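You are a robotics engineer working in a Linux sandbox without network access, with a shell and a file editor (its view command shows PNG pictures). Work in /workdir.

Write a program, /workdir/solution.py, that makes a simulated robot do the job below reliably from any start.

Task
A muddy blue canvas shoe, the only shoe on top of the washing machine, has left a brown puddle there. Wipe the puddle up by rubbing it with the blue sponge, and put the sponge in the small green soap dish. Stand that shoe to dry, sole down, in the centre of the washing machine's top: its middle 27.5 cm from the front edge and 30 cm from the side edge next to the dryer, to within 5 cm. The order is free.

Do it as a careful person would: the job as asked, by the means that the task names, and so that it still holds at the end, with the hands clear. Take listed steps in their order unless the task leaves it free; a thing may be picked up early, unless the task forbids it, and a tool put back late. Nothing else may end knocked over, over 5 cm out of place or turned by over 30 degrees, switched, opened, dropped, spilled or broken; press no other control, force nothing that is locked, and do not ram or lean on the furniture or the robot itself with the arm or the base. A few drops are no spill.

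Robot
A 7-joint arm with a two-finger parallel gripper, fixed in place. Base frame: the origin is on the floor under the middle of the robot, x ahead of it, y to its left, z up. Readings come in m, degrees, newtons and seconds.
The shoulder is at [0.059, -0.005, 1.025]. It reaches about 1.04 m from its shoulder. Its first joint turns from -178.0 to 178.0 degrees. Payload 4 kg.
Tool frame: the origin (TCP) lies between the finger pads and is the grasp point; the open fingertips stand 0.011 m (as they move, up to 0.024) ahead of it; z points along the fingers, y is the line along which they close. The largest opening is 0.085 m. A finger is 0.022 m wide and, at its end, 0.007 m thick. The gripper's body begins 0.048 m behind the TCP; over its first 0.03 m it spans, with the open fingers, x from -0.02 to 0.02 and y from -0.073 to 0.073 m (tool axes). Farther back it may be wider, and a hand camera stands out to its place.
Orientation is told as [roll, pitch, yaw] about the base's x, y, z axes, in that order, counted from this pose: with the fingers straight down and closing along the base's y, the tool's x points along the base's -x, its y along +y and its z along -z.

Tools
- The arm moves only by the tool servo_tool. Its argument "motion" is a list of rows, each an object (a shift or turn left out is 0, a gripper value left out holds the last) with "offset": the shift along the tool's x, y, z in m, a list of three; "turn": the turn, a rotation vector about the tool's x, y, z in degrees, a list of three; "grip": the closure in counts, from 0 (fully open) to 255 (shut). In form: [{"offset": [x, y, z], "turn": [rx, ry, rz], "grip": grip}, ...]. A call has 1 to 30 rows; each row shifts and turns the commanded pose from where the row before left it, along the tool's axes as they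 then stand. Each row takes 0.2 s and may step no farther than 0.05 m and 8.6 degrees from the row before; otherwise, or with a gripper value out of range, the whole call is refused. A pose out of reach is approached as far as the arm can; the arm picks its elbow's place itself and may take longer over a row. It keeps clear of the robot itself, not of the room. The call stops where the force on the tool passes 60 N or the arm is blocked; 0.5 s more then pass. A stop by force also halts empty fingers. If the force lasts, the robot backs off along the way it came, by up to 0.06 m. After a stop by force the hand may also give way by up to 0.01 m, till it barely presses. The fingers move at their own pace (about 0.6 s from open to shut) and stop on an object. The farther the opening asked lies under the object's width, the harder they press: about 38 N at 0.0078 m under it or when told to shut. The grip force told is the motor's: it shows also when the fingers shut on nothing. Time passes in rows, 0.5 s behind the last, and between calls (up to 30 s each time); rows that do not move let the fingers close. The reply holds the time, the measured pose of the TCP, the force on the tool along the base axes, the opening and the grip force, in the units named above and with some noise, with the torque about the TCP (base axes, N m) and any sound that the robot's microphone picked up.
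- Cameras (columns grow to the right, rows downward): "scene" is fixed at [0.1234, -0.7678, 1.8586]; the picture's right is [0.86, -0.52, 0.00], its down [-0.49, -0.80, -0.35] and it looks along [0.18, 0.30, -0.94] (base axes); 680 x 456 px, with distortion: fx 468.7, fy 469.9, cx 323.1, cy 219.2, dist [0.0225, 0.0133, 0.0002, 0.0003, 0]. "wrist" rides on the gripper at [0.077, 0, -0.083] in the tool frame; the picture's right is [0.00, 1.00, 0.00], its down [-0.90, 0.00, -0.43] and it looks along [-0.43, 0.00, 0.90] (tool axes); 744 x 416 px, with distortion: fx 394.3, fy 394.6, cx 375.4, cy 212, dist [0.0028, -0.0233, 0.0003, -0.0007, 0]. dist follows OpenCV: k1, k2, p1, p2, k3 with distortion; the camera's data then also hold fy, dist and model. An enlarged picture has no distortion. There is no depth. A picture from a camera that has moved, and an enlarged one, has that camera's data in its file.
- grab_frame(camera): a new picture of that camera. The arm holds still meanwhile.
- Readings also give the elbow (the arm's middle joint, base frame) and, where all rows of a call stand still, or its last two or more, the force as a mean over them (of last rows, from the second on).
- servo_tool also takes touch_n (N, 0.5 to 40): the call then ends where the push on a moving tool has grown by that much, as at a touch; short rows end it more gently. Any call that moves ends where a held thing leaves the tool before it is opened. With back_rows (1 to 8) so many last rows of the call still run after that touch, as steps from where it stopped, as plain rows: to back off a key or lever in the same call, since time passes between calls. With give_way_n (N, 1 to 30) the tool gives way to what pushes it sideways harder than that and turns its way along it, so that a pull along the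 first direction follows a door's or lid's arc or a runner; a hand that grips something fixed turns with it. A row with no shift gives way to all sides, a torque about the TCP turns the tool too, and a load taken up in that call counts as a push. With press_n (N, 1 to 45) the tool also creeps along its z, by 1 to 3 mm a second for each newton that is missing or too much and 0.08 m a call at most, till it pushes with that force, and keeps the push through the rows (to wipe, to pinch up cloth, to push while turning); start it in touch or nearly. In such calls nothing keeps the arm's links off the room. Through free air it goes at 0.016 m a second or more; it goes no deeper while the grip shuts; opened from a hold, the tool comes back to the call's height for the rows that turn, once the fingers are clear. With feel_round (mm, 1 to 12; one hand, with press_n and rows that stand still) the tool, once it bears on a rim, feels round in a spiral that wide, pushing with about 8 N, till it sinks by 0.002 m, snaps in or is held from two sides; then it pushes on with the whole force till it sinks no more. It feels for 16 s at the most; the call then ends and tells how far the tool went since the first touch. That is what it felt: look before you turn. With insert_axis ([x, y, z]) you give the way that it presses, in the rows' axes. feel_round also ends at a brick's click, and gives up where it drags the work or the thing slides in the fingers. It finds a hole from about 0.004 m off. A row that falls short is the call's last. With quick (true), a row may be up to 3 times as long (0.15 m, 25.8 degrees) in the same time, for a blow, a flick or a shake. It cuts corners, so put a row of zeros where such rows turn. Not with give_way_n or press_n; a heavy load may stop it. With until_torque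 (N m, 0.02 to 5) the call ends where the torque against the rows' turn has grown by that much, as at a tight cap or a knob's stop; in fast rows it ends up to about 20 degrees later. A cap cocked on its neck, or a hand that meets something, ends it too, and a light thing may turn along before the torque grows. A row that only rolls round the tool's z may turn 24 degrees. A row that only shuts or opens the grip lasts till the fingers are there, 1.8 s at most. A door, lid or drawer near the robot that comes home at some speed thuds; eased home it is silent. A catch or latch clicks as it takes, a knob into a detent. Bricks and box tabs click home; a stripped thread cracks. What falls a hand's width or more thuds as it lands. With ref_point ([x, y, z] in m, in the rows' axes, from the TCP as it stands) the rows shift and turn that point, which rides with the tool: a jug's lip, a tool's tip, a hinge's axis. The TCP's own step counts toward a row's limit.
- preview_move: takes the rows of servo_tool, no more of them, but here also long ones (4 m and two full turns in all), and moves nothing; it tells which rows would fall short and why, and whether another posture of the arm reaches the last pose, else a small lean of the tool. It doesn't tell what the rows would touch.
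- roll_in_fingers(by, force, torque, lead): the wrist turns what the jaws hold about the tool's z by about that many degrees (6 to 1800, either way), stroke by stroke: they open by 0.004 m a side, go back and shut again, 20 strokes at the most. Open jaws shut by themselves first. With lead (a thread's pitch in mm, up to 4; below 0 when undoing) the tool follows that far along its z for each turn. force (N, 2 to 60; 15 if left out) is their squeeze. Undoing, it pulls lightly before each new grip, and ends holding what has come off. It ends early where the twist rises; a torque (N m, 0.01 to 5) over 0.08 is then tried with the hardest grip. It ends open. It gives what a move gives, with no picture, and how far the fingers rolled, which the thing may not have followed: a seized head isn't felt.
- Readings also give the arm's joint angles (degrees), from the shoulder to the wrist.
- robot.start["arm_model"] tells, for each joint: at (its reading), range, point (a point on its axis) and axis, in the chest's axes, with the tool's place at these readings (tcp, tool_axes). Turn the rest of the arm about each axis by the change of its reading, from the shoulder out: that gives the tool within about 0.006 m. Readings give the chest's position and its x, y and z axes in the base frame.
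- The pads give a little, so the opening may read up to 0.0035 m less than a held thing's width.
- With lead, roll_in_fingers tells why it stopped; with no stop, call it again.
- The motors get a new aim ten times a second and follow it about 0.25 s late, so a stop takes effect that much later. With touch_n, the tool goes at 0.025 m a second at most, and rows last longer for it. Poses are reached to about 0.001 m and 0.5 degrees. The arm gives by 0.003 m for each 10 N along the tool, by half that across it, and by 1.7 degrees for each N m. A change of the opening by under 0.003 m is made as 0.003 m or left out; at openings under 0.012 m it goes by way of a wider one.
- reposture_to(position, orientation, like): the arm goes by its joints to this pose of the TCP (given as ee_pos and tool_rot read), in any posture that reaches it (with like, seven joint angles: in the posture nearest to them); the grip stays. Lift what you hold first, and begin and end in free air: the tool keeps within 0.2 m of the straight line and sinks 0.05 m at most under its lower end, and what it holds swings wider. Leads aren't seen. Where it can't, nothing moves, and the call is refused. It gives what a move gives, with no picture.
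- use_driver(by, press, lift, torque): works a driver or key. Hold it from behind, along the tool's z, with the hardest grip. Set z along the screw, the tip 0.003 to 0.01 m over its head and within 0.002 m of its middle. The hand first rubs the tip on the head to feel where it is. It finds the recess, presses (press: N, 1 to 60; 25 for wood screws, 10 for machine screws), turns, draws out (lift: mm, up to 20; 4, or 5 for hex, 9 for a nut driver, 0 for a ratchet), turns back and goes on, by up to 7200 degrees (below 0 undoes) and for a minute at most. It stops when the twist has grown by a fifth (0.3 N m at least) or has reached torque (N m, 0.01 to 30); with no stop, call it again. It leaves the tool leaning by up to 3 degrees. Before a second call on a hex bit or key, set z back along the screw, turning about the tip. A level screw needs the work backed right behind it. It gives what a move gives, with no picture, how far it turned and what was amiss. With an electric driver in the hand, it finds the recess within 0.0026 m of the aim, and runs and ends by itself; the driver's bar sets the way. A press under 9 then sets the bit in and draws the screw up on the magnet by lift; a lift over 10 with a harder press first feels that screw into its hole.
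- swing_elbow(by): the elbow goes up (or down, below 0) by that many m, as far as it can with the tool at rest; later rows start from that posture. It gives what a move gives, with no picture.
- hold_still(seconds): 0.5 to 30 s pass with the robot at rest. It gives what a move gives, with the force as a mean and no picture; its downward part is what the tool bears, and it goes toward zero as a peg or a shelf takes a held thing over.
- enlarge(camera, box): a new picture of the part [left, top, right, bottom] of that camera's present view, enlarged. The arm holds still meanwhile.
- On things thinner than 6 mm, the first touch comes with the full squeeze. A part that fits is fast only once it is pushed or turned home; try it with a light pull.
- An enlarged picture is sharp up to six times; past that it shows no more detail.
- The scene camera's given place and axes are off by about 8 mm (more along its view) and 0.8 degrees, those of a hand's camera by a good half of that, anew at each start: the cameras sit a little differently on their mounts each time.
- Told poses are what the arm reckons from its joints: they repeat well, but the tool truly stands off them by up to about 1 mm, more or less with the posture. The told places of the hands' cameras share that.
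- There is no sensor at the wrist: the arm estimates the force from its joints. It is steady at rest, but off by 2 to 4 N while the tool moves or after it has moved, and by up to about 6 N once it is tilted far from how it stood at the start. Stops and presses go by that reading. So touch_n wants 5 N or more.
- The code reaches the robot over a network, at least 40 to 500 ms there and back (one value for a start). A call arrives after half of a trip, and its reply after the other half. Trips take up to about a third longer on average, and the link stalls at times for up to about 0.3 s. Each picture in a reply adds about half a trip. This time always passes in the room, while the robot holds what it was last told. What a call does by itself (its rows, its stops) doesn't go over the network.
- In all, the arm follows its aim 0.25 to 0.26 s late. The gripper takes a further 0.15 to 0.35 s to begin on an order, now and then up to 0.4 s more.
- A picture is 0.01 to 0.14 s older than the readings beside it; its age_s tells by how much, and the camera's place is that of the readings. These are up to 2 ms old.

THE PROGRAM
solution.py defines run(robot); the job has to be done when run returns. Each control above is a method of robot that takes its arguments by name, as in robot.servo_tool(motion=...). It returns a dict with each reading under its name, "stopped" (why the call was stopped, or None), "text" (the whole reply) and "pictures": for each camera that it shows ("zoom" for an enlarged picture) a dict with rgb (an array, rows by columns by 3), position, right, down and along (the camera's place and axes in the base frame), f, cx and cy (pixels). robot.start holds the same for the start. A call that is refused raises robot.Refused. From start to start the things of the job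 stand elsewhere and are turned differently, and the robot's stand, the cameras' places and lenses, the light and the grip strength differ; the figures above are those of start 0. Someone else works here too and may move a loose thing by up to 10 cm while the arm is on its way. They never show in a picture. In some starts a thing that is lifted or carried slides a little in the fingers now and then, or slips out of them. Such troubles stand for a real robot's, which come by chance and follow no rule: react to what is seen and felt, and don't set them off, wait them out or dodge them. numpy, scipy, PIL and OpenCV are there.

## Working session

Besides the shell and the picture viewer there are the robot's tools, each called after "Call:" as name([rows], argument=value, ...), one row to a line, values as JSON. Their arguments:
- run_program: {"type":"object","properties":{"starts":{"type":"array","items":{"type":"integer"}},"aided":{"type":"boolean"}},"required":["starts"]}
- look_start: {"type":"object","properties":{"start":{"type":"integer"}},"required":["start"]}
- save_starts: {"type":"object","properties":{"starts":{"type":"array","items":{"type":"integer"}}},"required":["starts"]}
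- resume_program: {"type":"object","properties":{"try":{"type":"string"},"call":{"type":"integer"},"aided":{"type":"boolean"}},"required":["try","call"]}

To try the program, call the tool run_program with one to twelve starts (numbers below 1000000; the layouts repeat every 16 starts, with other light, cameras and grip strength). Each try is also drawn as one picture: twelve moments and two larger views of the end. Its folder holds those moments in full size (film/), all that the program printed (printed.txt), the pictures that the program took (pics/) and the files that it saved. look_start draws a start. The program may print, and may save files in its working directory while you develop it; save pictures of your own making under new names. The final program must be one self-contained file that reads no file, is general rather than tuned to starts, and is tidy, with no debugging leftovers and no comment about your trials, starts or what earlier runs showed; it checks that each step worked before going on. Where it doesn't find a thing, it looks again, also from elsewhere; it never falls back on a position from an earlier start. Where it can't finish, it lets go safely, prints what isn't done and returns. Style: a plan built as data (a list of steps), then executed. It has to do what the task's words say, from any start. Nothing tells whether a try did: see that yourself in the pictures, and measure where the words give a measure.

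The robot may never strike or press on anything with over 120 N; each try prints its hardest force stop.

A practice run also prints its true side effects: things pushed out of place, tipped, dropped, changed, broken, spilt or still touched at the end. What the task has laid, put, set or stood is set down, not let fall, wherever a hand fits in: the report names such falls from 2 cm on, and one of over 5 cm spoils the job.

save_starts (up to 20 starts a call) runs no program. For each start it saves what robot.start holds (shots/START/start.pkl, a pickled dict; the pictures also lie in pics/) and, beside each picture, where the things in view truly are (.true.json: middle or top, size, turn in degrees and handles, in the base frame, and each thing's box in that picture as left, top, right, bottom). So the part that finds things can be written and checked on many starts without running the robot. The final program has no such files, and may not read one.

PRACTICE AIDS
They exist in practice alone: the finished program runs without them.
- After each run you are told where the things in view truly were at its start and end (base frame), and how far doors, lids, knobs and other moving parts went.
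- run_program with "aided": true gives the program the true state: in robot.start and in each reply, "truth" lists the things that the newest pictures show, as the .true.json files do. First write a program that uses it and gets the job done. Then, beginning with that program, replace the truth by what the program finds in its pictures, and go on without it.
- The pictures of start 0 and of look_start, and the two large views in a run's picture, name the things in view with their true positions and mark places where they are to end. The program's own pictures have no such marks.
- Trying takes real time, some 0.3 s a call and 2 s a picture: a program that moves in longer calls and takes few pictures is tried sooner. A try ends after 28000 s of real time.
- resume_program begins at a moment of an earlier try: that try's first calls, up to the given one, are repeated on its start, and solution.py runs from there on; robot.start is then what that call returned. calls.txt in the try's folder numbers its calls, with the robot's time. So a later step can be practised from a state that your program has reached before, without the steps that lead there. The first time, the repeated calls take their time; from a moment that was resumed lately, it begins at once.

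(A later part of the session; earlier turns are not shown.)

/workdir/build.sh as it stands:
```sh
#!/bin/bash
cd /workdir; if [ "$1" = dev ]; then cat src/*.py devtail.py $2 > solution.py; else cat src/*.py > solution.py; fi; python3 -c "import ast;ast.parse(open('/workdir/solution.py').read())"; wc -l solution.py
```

```bash
cd /workdir && for d in runs/030_*; do python - $d <<'EOF'
import sys
v=[l.split() for l in open(sys.argv[1]+'/exp.txt')]
print(sys.argv[1],'rise',[int(p[4]) for p in v],'w',v[0][6],v[0][7],'\n   t0',[int(p[9]) for p in v],'t1',[int(p[12]) for p in v],'z',[round(float(p[13])*1e3) for p in v],'slips',sum(p[14]!='ok' for p in v), 'end',max(int(p[16]) for p in v))
EOF
grep -B3 -m2 "move 1 255" $d/log.txt | grep move | cut -c1-120; grep -c "OUT" $d/log.txt; done
```

```text
runs/030_start128 rise [4, 5, 2, 3, 3, 3, 2, 3, 2, 3, 3, 4, 3, 2] w 0.04 33.1 
   t0 [2, 2, 0, 2, 2, 2, 2, 6, 6, 2, 2, 2, 3, 2] t1 [2, 2, 0, 6, 2, 2, 5, 9, 5, 2, 2, 4, 2, 2] z [15, 15, 15, 11, 16, 14, 11, 5, 12, 15, 16, -1, 15, 16] slips 2 end 0
20   move 11  t 36.4 [ 0.202 -0.109  0.053 89.685 20.2   -0.188] F [-0.8, 0.0, 0.9] w 0.0853 0.0 q [-100, 58, -26, 46, 9
22   move 1 255 t 39.4 [ 0.202 -0.11   0.056 90.089 20.1    0.094] F [-5.0, 2.5, 7.6] w 0.04 34.0 q [-100, 58, -26, 45, 
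60   move 10  t 100.7 [-0.102 -0.106  0.053 90.585 20.2   -0.188] F [-2.1, -0.2, 1.6] w 0.0853 0.1 q [-80, 36, -22, 92, 
62   move 1 255 t 103.4 [-0.102 -0.106  0.057 90.716 20.3   -0.375] F [-3.4, 3.1, 7.3] w 0.0412 32.2 q [-80, 35, -22, 91
0
runs/030_start135 rise [4, 5, 4, 3, 3, 3, 1, 4, 4, 4, 4, 4, 3, 4] w 0.0409 20.1 
   t0 [3, 3, 3, 3, 3, 3, 3, 3, 3, 3, 3, 3, 3, 3] t1 [2, 3, 3, 3, 3, 3, 2, 3, 3, 2, 3, 3, 3, 3] z [17, 15, 15, 16, 15, 16, 15, 15, 16, 15, 16, 16, 16, 14] slips 0 end 0
20   move 11  t 34.8 [ 0.205 -0.042  0.051 79.734 20.     0.094] F [0.0, 0.5, 0.3] w 0.0853 0.1 q [-92, 57, -9, 45, -4, 
22   move 1 255 t 38.0 [ 0.206 -0.043  0.056 79.6   20.2    0.   ] F [-2.1, 6.7, 8.9] w 0.0412 22.5 q [-92, 57, -9, 45, 
60   move 10  t 97.0 [-0.097 -0.094  0.053 81.768 19.8    0.188] F [0.1, 0.6, -0.9] w 0.0853 0.0 q [-70, 30, -6, 99, -2,
62   move 1 255 t 100.1 [-0.097 -0.094  0.057 81.37  20.3    0.188] F [-1.8, 3.4, 9.2] w 0.0415 21.5 q [-70, 29, -6, 100
0
20   move 10  t 29.2 [ 0.226 -0.115  0.052 77.472 20.     0.   ] F [0.5, 0.5, 1.4] w 0.085 0.1 q [-102, 52, -18, 58, 3, 
22   move 1 255 t 31.9 [ 0.225 -0.115  0.055 77.469 20.    -0.282] F [1.0, 0.4, 6.2] w 0.0413 34.3 q [-101, 51, -17, 58,
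0
runs/030_start5009 rise [4, 1, 3, 3, 3, 3, 2, 3, 4, 3, 3, 3, 4, 2] w 0.0396 30.9 
   t0 [1, 1, 1, 0, 0, 1, 0, 1, 0, 0, 1, 1, 1, 1] t1 [1, 0, 1, 1, 1, 6, 1, 1, 1, 1, 1, 1, 6, 0] z [14, 14, 15, 14, 17, 10, 16, 15, 15, 15, 14, 15, 4, 14] slips 1 end 0
20   move 10  t 30.1 [ 0.207 -0.111  0.052 88.877 20.     0.094] F [0.6, 1.8, 0.7] w 0.0852 0.0 q [-86, 45, 11, 70, -28,
22   move 1 255 t 32.4 [ 0.207 -0.111  0.056 88.57  20.201 -0.469] F [-0.1, 3.4, 5.8] w 0.0423 29.8 q [-85, 44, 12, 70, 
63   move 11  t 85.0 [-0.029 -0.079  0.052 89.044 19.7    0.282] F [0.2, 1.6, 0.5] w 0.0852 0.1 q [-60, 32, 12, 95, -24,
65   move 1 255 t 86.8 [-0.029 -0.078  0.053 89.143 19.9    0.   ] F [1.2, 1.9, 1.9] w 0.0492 23.3 q [-60, 32, 12, 95, -
0
runs/030_start5015 rise [3, 4, 4, 3, 3, 2, 3, 3, 3, 4, 4, 3, 3, 3] w 0.0413 18.0 
   t0 [3, 3, 3, 3, 3, 3, 3, 3, 3, 3, 3, 3, 3, 3] t1 [3, 3, 3, 3, 3, 3, 3, 3, 3, 3, 3, 3, 3, 3] z [15, 14, 15, 15, 17, 15, 14, 14, 16, 14, 15, 14, 16, 14] slips 0 end 0
20   move 11  t 29.9 [ 0.207 -0.05   0.051 80.965 20.2    0.188] F [0.2, 1.4, -0.3] w 0.0851 0.0 q [-97, 57, -21, 47, 8,
22   move 1 255 t 31.8 [ 0.208 -0.051  0.055 80.964 20.     0.188] F [-1.0, 3.1, 5.1] w 0.0472 17.8 q [-97, 57, -21, 46,
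60   move 10  t 82.4 [-0.099 -0.09   0.052 81.33  20.     0.094] F [1.3, 2.4, -0.2] w 0.0851 0.0 q [-77, 31, -18, 98, 12
62   move 1 255 t 84.5 [-0.098 -0.09   0.056 81.393 20.    -0.282] F [0.9, 3.3, 6.5] w 0.0461 17.7 q [-76, 31, -18, 98, 
0
runs/030_start7 rise [3, 2, 2, 2, 3, 3, 1, 4, 3, 3, 4, 3, 2, 3] w 0.0413 20.5 
   t0 [4, 3, 5, 5, 3, 3, 3, 3, 3, 3, 3, 3, 3, 3] t1 [4, 3, 5, 5, 3, 3, 3, 2, 3, 3, 3, 3, 3, 3] z [15, 14, 14, 14, 16, 16, 14, 16, 16, 14, 16, 15, 15, 15] slips 0 end 0
20   move 11  t 33.1 [ 0.212 -0.045  0.052 79.861 19.8    0.   ] F [-0.1, 0.2, -0.2] w 0.0851 0.0 q [-89, 56, 0, 45, -13
22   move 1 255 t 35.4 [ 0.211 -0.046  0.055 80.122 20.3   -0.375] F [0.2, 1.4, 4.3] w 0.0492 17.5 q [-89, 56, 0, 46, -1
60   move 10  t 91.0 [-0.099 -0.097  0.052 81.361 19.8    0.   ] F [-0.4, 0.9, -1.0] w 0.0851 0.0 q [-63, 29, 3, 101, -1
62   move 1 255 t 93.3 [-0.098 -0.097  0.054 81.294 19.7    0.094] F [-1.4, 2.9, 3.0] w 0.0472 20.4 q [-63, 28, 3, 101, 
0Traceback (most recent call last):
  File "<stdin>", line 3, in <module>
IndexError: list index out of range
```

```bash
cd /workdir && ./build.sh && cp solution.py solution_final_candidate.py && awk 'length>110' solution.py | wc -l; python -m pyflakes solution.py 2>&1 | head; grep -n "WAIST\|open(\|truth" solution.py; sed -n '/def carry_shoe/,/def centre_shoe/p' solution.py
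```

```text
1285 solution.py
0
python3.13: No module named pyflakes
    def carry_shoe(self, target):
        """Go in short stages and feel after each: a shoe that slips and is dragged falls over."""
        arm = self.arm
        here, opening, force = arm.hand, arm.opening, arm.force
        for stage in stages([here] + self.route_to(target), 0.015, 8):
            stopped = arm.follow([stage], 0.008, start=here)
            if stopped or abs(arm.opening - opening) > 0.005 or np.linalg.norm(arm.force - force) > 7:
                self.let_go()
                raise Trouble("the shoe has slipped or met something")
            here = stage

    def move_shoe(self, places, turns, has_room=lambda pose: True):
        """Take the shoe where it balances, carry it low and stand it in the best of these places."""
        grasp = self.reach_for(SHOE)
        aim = self.shoe_place(Load(SHOE, grasp, self.poses[SHOE], 0.0), places, turns, has_room)
        if aim is None:
            self.arm.follow([self.hover(SHOE, grasp)], 0.02)
            raise Trouble("there is no room for the shoe")
        self.arm.open_to(0.0)
        # The fingers swing forward as they shut, and push the hand up a little.
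        rise = self.arm.hand[2] - grasp[2]
        self.load = Load(SHOE, raised(grasp, rise), self.poses[SHOE], 0.0)
        self.lift(grasp, rise + SHOE_LIFT)
        self.carry_shoe(raised(aim, rise + SHOE_LIFT))
        self.arm.follow([raised(aim, rise - 0.003)], 0.004, touch_n=9)
        self.release(FULL_OPENING)

    def centre_shoe(self):
```

Call:
run_program(starts=[6000,6001,6002,6003,6004,6005,6006,6007,6008,6009,6010,6011])

```text
start 6000: the program ran to its end; ended at 184 s after 90 calls; force stops 0; side effects: none; picture: runs/031_start6000/film.png
truly, at the start (base frame, m): blue sponge middle [0.262, -0.714, 0.865]; soap dish middle [0.526, -0.597, 0.86], turned 108.0 degrees; canvas shoe middle [0.127, -0.735, 0.897], turned 135.0 degrees; washer top top [0.35, -0.661, 0.85], turned -135.0 degrees
truly, at the end (base frame, m): blue sponge middle [0.524, -0.594, 0.869]; soap dish middle [0.526, -0.596, 0.86], turned 108.0 degrees; canvas shoe middle [0.349, -0.664, 0.897], turned 136.0 degrees; washer program dial middle [0.149, -0.453, 0.776], turned to -0.0 degrees (shut 0.0, open 315.0); washer soap drawer middle [0.341, -0.39, 0.77], slid to 0.0 (shut 0.0, open 0.2); stain remover middle [0.436, -0.756, 1.385], turned -135.0 degrees; stain remover middle [0.491, -0.699, 1.385], turned -134.0 degrees
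truly, parts that move: washer program dial turns from 0 (shut) to 315 (open) degrees: -0 at the start, -0 to -0 on the way, -0 at the end; washer power button slides from 0 (shut) to 2 (open) mm: -0 at the start, -0 to -0 on the way, -0 at the end; washer soap drawer slides from 0 (shut) to 200 (open) mm: 0 at the start, 0 to 0 on the way, 0 at the end; washer start button slides from 0 (shut) to 2 (open) mm: -0 at the start, -0 to -0 on the way, -0 at the end; dryer water tank slides from 0 (shut) to 200 (open) mm: 0 at the start, 0 to 0 on the way, 0 at the end
done

start 6001: the program ran to its end; ended at 187 s after 91 calls; force stops 0; side effects: none; picture: runs/031_start6001/film.png
truly, at the start (base frame, m): blue sponge middle [0.262, -0.643, 0.865]; soap dish middle [0.51, -0.426, 0.86], turned -173.0 degrees; canvas shoe middle [0.128, -0.665, 0.897], turned 135.0 degrees; washer top top [0.35, -0.59, 0.85], turned -135.0 degrees; washer program dial middle [0.149, -0.382, 0.776], turned to -0.0 degrees (shut 0.0, open 315.0); washer power button middle [0.045, -0.498, 0.76], slid to -0.0 (shut 0.0, open 0.002); washer soap drawer middle [0.341, -0.319, 0.77], slid to 0.0 (shut 0.0, open 0.2)
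truly, at the end (base frame, m): blue sponge middle [0.506, -0.427, 0.869]; soap dish middle [0.508, -0.426, 0.86], turned -173.0 degrees; canvas shoe middle [0.354, -0.587, 0.897], turned 136.0 degrees; washer program dial middle [0.149, -0.382, 0.776], turned to -0.0 degrees (shut 0.0, open 315.0); washer soap drawer middle [0.341, -0.319, 0.77], slid to 0.0 (shut 0.0, open 0.2); stain remover middle [0.491, -0.628, 1.385], turned -134.0 degrees
truly, parts that move: washer program dial turns from 0 (shut) to 315 (open) degrees: -0 at the start, -0 to -0 on the way, -0 at the end; washer power button slides from 0 (shut) to 2 (open) mm: -0 at the start, -0 to -0 on the way, -0 at the end; washer soap drawer slides from 0 (shut) to 200 (open) mm: 0 at the start, 0 to 0 on the way, 0 at the end; dryer water tank slides from 0 (shut) to 200 (open) mm: 0 at the start, 0 to 0 on the way, 0 at the end
done

start 6002: the program ran to its end; ended at 209 s after 92 calls; force stops 0; side effects: none; picture: runs/031_start6002/film.png
truly, at the start (base frame, m): blue sponge middle [0.262, -0.643, 0.865]; soap dish middle [0.511, -0.541, 0.86], turned 29.0 degrees; canvas shoe middle [0.11, -0.674, 0.897], turned 152.0 degrees; washer top top [0.35, -0.59, 0.85], turned -135.0 degrees; washer soap drawer middle [0.341, -0.319, 0.77], slid to 0.0 (shut 0.0, open 0.2); laundry door middle [0.426, 0.123, 1.051], slid to 0.89 (shut 0.0, open 0.895); wool wash middle [0.62, -0.502, 1.395], turned -135.0 degrees; washer program dial middle [0.149, -0.382, 0.776], turned to -0.0 degrees (shut 0.0, open 315.0)
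truly, at the end (base frame, m): blue sponge middle [0.509, -0.541, 0.869]; soap dish middle [0.51, -0.541, 0.86], turned 29.0 degrees; canvas shoe middle [0.35, -0.592, 0.897], turned 153.0 degrees; washer program dial middle [0.149, -0.382, 0.776], turned to -0.0 degrees (shut 0.0, open 315.0); washer soap drawer middle [0.341, -0.319, 0.77], slid to 0.0 (shut 0.0, open 0.2); stain remover middle [0.491, -0.628, 1.385], turned -134.0 degrees
truly, parts that move: washer soap drawer slides from 0 (shut) to 200 (open) mm: 0 at the start, 0 to 0 on the way, 0 at the end; laundry door slides from 0 (shut) to 895 (open) mm: 890 at the start, 890 to 890 on the way, 890 at the end; washer program dial turns from 0 (shut) to 315 (open) degrees: -0 at the start, -0 to -0 on the way, -0 at the end; dryer water tank slides from 0 (shut) to 200 (open) mm: 0 at the start, 0 to 0 on the way, 0 at the end
done

start 6003: the program ran to its end; ended at 170 s after 91 calls; force stops 0; side effects: none; picture: runs/031_start6003/film.png
truly, at the start (base frame, m): blue sponge middle [0.226, -0.679, 0.865]; soap dish middle [0.461, -0.629, 0.86], turned 13.0 degrees; canvas shoe middle [0.092, -0.7, 0.897], turned 135.0 degrees; washer top top [0.315, -0.626, 0.85], turned -135.0 degrees; washer soap drawer middle [0.306, -0.355, 0.77], slid to 0.0 (shut 0.0, open 0.2); laundry door middle [0.391, 0.087, 1.051], slid to 0.89 (shut 0.0, open 0.895); washer program dial middle [0.114, -0.418, 0.776], turned to -0.0 degrees (shut 0.0, open 315.0)
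truly, at the end (base frame, m): blue sponge middle [0.459, -0.629, 0.869]; soap dish middle [0.461, -0.629, 0.86], turned 13.0 degrees; canvas shoe middle [0.308, -0.627, 0.897], turned 136.0 degrees; washer program dial middle [0.114, -0.418, 0.776], turned to -0.0 degrees (shut 0.0, open 315.0); washer soap drawer middle [0.306, -0.355, 0.77], slid to 0.0 (shut 0.0, open 0.2); stain remover middle [0.401, -0.72, 1.385], turned -135.0 degrees; stain remover middle [0.456, -0.663, 1.385], turned -134.0 degrees
truly, parts that move: washer soap drawer slides from 0 (shut) to 200 (open) mm: 0 at the start, 0 to 0 on the way, 0 at the end; laundry door slides from 0 (shut) to 895 (open) mm: 890 at the start, 890 to 890 on the way, 890 at the end; washer program dial turns from 0 (shut) to 315 (open) degrees: -0 at the start, -0 to -0 on the way, -0 at the end; dryer water tank slides from 0 (shut) to 200 (open) mm: 0 at the start, 0 to 0 on the way, 0 at the end
done

start 6004: the program ran to its end; ended at 192 s after 91 calls; force stops 0; side effects: none; picture: runs/031_start6004/film.png
truly, at the start (base frame, m): blue sponge middle [0.262, -0.714, 0.865]; soap dish middle [0.549, -0.562, 0.86], turned -155.0 degrees; canvas shoe middle [0.127, -0.735, 0.897], turned 135.0 degrees; washer top top [0.35, -0.661, 0.85], turned -135.0 degrees; washer soap drawer middle [0.341, -0.39, 0.77], slid to 0.0 (shut 0.0, open 0.2); washer program dial middle [0.149, -0.453, 0.776], turned to -0.0 degrees (shut 0.0, open 315.0); laundry door middle [0.426, 0.052, 1.051], slid to 0.89 (shut 0.0, open 0.895)
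truly, at the end (base frame, m): blue sponge middle [0.548, -0.562, 0.869]; soap dish middle [0.549, -0.562, 0.86], turned -155.0 degrees; canvas shoe middle [0.348, -0.666, 0.897], turned 137.0 degrees; washer program dial middle [0.149, -0.453, 0.776], turned to -0.0 degrees (shut 0.0, open 315.0); washer soap drawer middle [0.341, -0.39, 0.77], slid to 0.0 (shut 0.0, open 0.2); stain remover middle [0.436, -0.756, 1.385], turned -135.0 degrees; stain remover middle [0.491, -0.699, 1.385], turned -134.0 degrees; spray starch middle [0.387, -0.814, 1.393], turned -131.0 degrees; laundry pod middle [0.351, -0.878, 0.862], turned -48.0 degrees
truly, parts that move: washer soap drawer slides from 0 (shut) to 200 (open) mm: 0 at the start, 0 to 0 on the way, 0 at the end; washer program dial turns from 0 (shut) to 315 (open) degrees: -0 at the start, -0 to -0 on the way, -0 at the end; laundry door slides from 0 (shut) to 895 (open) mm: 890 at the start, 890 to 890 on the way, 890 at the end; dryer water tank slides from 0 (shut) to 200 (open) mm: 0 at the start, 0 to 0 on the way, 0 at the end
done

start 6005: the program ran to its end; ended at 174 s after 89 calls; force stops 0; side effects: none; picture: runs/031_start6005/film.png
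truly, at the start (base frame, m): blue sponge middle [0.191, -0.643, 0.865]; soap dish middle [0.324, -0.508, 0.86], turned -8.0 degrees; canvas shoe middle [0.057, -0.665, 0.897], turned 135.0 degrees; washer top top [0.28, -0.59, 0.85], turned -135.0 degrees; washer program dial middle [0.078, -0.382, 0.776], turned to -0.0 degrees (shut 0.0, open 315.0); washer soap drawer middle [0.271, -0.319, 0.77], slid to 0.0 (shut 0.0, open 0.2)
truly, at the end (base frame, m): blue sponge middle [0.321, -0.509, 0.869]; soap dish middle [0.323, -0.507, 0.86], turned -8.0 degrees; canvas shoe middle [0.27, -0.599, 0.897], turned 165.0 degrees; washer program dial middle [0.078, -0.382, 0.776], turned to -0.0 degrees (shut 0.0, open 315.0); washer soap drawer middle [0.271, -0.319, 0.77], slid to 0.0 (shut 0.0, open 0.2)
truly, parts that move: washer program dial turns from 0 (shut) to 315 (open) degrees: -0 at the start, -0 to -0 on the way, -0 at the end; washer soap drawer slides from 0 (shut) to 200 (open) mm: 0 at the start, 0 to 0 on the way, 0 at the end; dryer water tank slides from 0 (shut) to 200 (open) mm: 0 at the start, 0 to 0 on the way, 0 at the end
done

start 6006: the program ran to its end; ended at 225 s after 120 calls; force stops 0; side effects: none; picture: runs/031_start6006/film.png
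truly, at the start (base frame, m): blue sponge middle [0.262, -0.714, 0.865]; soap dish middle [0.398, -0.578, 0.86], turned 101.0 degrees; canvas shoe middle [0.128, -0.735, 0.897], turned 135.0 degrees; washer top top [0.35, -0.661, 0.85], turned -135.0 degrees; washer program dial middle [0.149, -0.453, 0.776], turned to -0.0 degrees (shut 0.0, open 315.0); washer soap drawer middle [0.341, -0.39, 0.77], slid to 0.0 (shut 0.0, open 0.2)
truly, at the end (base frame, m): blue sponge middle [0.397, -0.576, 0.869]; soap dish middle [0.398, -0.577, 0.86], turned 101.0 degrees; canvas shoe middle [0.338, -0.673, 0.897], turned 134.0 degrees; washer program dial middle [0.149, -0.453, 0.776], turned to -0.0 degrees (shut 0.0, open 315.0); washer soap drawer middle [0.341, -0.39, 0.77], slid to 0.0 (shut 0.0, open 0.2); stain remover middle [0.436, -0.756, 1.385], turned -135.0 degrees; stain remover middle [0.491, -0.698, 1.385], turned -134.0 degrees
truly, parts that move: washer program dial turns from 0 (shut) to 315 (open) degrees: -0 at the start, -0 to -0 on the way, -0 at the end; washer soap drawer slides from 0 (shut) to 200 (open) mm: 0 at the start, 0 to 0 on the way, 0 at the end; dryer water tank slides from 0 (shut) to 200 (open) mm: 0 at the start, 0 to 0 on the way, 0 at the end
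stand the shoe in the centre: the shoe has slipped or met something
stand the shoe in the centre: the shoe has slipped or met something
done

start 6007: the program ran to its end; ended at 162 s after 89 calls; force stops 0; side effects: none; picture: runs/031_start6007/film.png
truly, at the start (base frame, m): blue sponge middle [0.227, -0.679, 0.865]; soap dish middle [0.54, -0.54, 0.86], turned 119.0 degrees; canvas shoe middle [0.128, -0.737, 0.897], turned -54.0 degrees; washer top top [0.315, -0.626, 0.85], turned -135.0 degrees; washer program dial middle [0.114, -0.418, 0.776], turned to -0.0 degrees (shut 0.0, open 315.0); washer soap drawer middle [0.306, -0.355, 0.77], slid to 0.0 (shut 0.0, open 0.2); washer power button middle [0.01, -0.533, 0.76], slid to -0.0 (shut 0.0, open 0.002)
truly, at the end (base frame, m): blue sponge middle [0.537, -0.54, 0.869]; soap dish middle [0.539, -0.541, 0.86], turned 120.0 degrees; canvas shoe middle [0.309, -0.629, 0.897], turned -54.0 degrees; washer program dial middle [0.114, -0.418, 0.776], turned to -0.0 degrees (shut 0.0, open 315.0); washer power button middle [0.01, -0.533, 0.76], slid to -0.0 (shut 0.0, open 0.002); washer soap drawer middle [0.306, -0.355, 0.77], slid to 0.0 (shut 0.0, open 0.2); stain remover middle [0.401, -0.72, 1.385], turned -135.0 degrees; washer start button middle [-0.064, -0.607, 0.76], slid to -0.0 (shut 0.0, open 0.002); stain remover middle [0.456, -0.663, 1.385], turned -134.0 degrees; spray starch middle [0.352, -0.779, 1.393], turned -131.0 degrees
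truly, parts that move: washer program dial turns from 0 (shut) to 315 (open) degrees: -0 at the start, -0 to -0 on the way, -0 at the end; washer soap drawer slides from 0 (shut) to 200 (open) mm: 0 at the start, 0 to 0 on the way, 0 at the end; washer power button slides from 0 (shut) to 2 (open) mm: -0 at the start, -0 to -0 on the way, -0 at the end; washer start button slides from 0 (shut) to 2 (open) mm: -0 at the start, -0 to -0 on the way, -0 at the end; dryer water tank slides from 0 (shut) to 200 (open) mm: 0 at the start, 0 to 0 on the way, 0 at the end
done

start 6008: the program ran to its end; ended at 201 s after 105 calls; force stops 0; side effects: none; picture: runs/031_start6008/film.png
truly, at the start (base frame, m): blue sponge middle [0.226, -0.679, 0.865]; soap dish middle [0.389, -0.577, 0.86], turned -116.0 degrees; canvas shoe middle [0.092, -0.7, 0.897], turned 135.0 degrees; washer top top [0.315, -0.626, 0.85], turned -135.0 degrees; washer program dial middle [0.114, -0.418, 0.776], turned to -0.0 degrees (shut 0.0, open 315.0); washer power button middle [0.01, -0.533, 0.76], slid to -0.0 (shut 0.0, open 0.002); washer start button middle [-0.065, -0.607, 0.76], slid to -0.0 (shut 0.0, open 0.002)
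truly, at the end (base frame, m): blue sponge middle [0.389, -0.575, 0.869]; soap dish middle [0.389, -0.577, 0.86], turned -116.0 degrees; canvas shoe middle [0.296, -0.636, 0.897], turned 136.0 degrees; washer program dial middle [0.114, -0.418, 0.776], turned to -0.0 degrees (shut 0.0, open 315.0); washer soap drawer middle [0.306, -0.355, 0.77], slid to 0.0 (shut 0.0, open 0.2); stain remover middle [0.401, -0.72, 1.385], turned -135.0 degrees; stain remover middle [0.456, -0.663, 1.385], turned -134.0 degrees
truly, parts that move: washer program dial turns from 0 (shut) to 315 (open) degrees: -0 at the start, -0 to -0 on the way, -0 at the end; washer power button slides from 0 (shut) to 2 (open) mm: -0 at the start, -0 to -0 on the way, -0 at the end; washer start button slides from 0 (shut) to 2 (open) mm: -0 at the start, -0 to -0 on the way, -0 at the end; washer soap drawer slides from 0 (shut) to 200 (open) mm: 0 at the start, 0 to 0 on the way, 0 at the end; dryer water tank slides from 0 (shut) to 200 (open) mm: 0 at the start, 0 to 0 on the way, 0 at the end
stand the shoe in the centre: the shoe has slipped or met something
done

start 6009: the program ran to its end; ended at 185 s after 90 calls; force stops 0; side effects: none; picture: runs/031_start6009/film.png
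truly, at the start (base frame, m): blue sponge middle [0.227, -0.679, 0.865]; soap dish middle [0.37, -0.344, 0.86], turned 81.0 degrees; canvas shoe middle [0.092, -0.7, 0.897], turned 135.0 degrees; washer top top [0.315, -0.626, 0.85], turned -135.0 degrees; washer program dial middle [0.114, -0.418, 0.776], turned to -0.0 degrees (shut 0.0, open 315.0); washer soap drawer middle [0.306, -0.355, 0.77], slid to 0.0 (shut 0.0, open 0.2)
truly, at the end (base frame, m): blue sponge middle [0.37, -0.343, 0.869]; soap dish middle [0.37, -0.345, 0.86], turned 81.0 degrees; canvas shoe middle [0.316, -0.624, 0.897], turned 135.0 degrees; washer program dial middle [0.114, -0.418, 0.776], turned to -0.0 degrees (shut 0.0, open 315.0); washer soap drawer middle [0.306, -0.355, 0.77], slid to 0.0 (shut 0.0, open 0.2); stain remover middle [0.401, -0.72, 1.385], turned -135.0 degrees; stain remover middle [0.456, -0.663, 1.385], turned -134.0 degrees
truly, parts that move: washer program dial turns from 0 (shut) to 315 (open) degrees: -0 at the start, -0 to -0 on the way, -0 at the end; washer soap drawer slides from 0 (shut) to 200 (open) mm: 0 at the start, 0 to 0 on the way, 0 at the end; dryer water tank slides from 0 (shut) to 200 (open) mm: 0 at the start, 0 to 0 on the way, 0 at the end; laundry door slides from 0 (shut) to 895 (open) mm: 890 at the start, 890 to 890 on the way, 890 at the end
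done

start 6010: the program ran to its end; ended at 172 s after 90 calls; force stops 0; side effects: none; picture: runs/031_start6010/film.png
truly, at the start (base frame, m): blue sponge middle [0.226, -0.679, 0.865]; soap dish middle [0.355, -0.479, 0.86], turned -24.0 degrees; canvas shoe middle [0.092, -0.7, 0.897], turned 135.0 degrees; washer top top [0.315, -0.626, 0.85], turned -135.0 degrees; washer program dial middle [0.114, -0.418, 0.776], turned to -0.0 degrees (shut 0.0, open 315.0); washer power button middle [0.01, -0.533, 0.76], slid to -0.0 (shut 0.0, open 0.002); washer start button middle [-0.065, -0.607, 0.76], slid to -0.0 (shut 0.0, open 0.002); washer soap drawer middle [0.306, -0.355, 0.77], slid to 0.0 (shut 0.0, open 0.2)
truly, at the end (base frame, m): blue sponge middle [0.352, -0.478, 0.869]; soap dish middle [0.354, -0.479, 0.86], turned -24.0 degrees; canvas shoe middle [0.316, -0.626, 0.897], turned 135.0 degrees; washer program dial middle [0.114, -0.418, 0.776], turned to -0.0 degrees (shut 0.0, open 315.0); washer soap drawer middle [0.306, -0.355, 0.77], slid to 0.0 (shut 0.0, open 0.2); stain remover middle [0.401, -0.72, 1.385], turned -135.0 degrees; stain remover middle [0.456, -0.663, 1.385], turned -134.0 degrees
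truly, parts that move: washer program dial turns from 0 (shut) to 315 (open) degrees: -0 at the start, -0 to -0 on the way, -0 at the end; washer power button slides from 0 (shut) to 2 (open) mm: -0 at the start, -0 to -0 on the way, -0 at the end; washer start button slides from 0 (shut) to 2 (open) mm: -0 at the start, -0 to -0 on the way, -0 at the end; washer soap drawer slides from 0 (shut) to 200 (open) mm: 0 at the start, 0 to 0 on the way, 0 at the end; dryer water tank slides from 0 (shut) to 200 (open) mm: 0 at the start, 0 to 0 on the way, 0 at the end
done

start 6011: the program ran to its end; ended at 206 s after 97 calls; force stops 0; side effects: none; picture: runs/031_start6011/film.png
truly, at the start (base frame, m): blue sponge middle [0.227, -0.679, 0.865]; soap dish middle [0.328, -0.537, 0.86], turned 71.0 degrees; canvas shoe middle [0.077, -0.713, 0.897], turned 123.0 degrees; washer top top [0.315, -0.626, 0.85], turned -135.0 degrees; washer program dial middle [0.114, -0.418, 0.776], turned to -0.0 degrees (shut 0.0, open 315.0); washer power button middle [0.01, -0.533, 0.76], slid to -0.0 (shut 0.0, open 0.002); washer start button middle [-0.064, -0.607, 0.76], slid to -0.0 (shut 0.0, open 0.002)
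truly, at the end (base frame, m): blue sponge middle [0.327, -0.534, 0.869]; soap dish middle [0.328, -0.537, 0.86], turned 71.0 degrees; canvas shoe middle [0.312, -0.646, 0.897], turned 176.0 degrees; washer top top [0.315, -0.626, 0.85], turned -135.0 degrees; washer program dial middle [0.114, -0.418, 0.776], turned to -0.0 degrees (shut 0.0, open 315.0); washer soap drawer middle [0.306, -0.355, 0.77], slid to 0.0 (shut 0.0, open 0.2)
truly, parts that move: washer program dial turns from 0 (shut) to 315 (open) degrees: -0 at the start, -0 to -0 on the way, -0 at the end; washer power button slides from 0 (shut) to 2 (open) mm: -0 at the start, -0 to -0 on the way, -0 at the end; washer start button slides from 0 (shut) to 2 (open) mm: -0 at the start, -0 to -0 on the way, -0 at the end; washer soap drawer slides from 0 (shut) to 200 (open) mm: 0 at the start, 0 to 0 on the way, 0 at the end; dryer water tank slides from 0 (shut) to 200 (open) mm: 0 at the start, 0 to 0 on the way, 0 at the end
done
```

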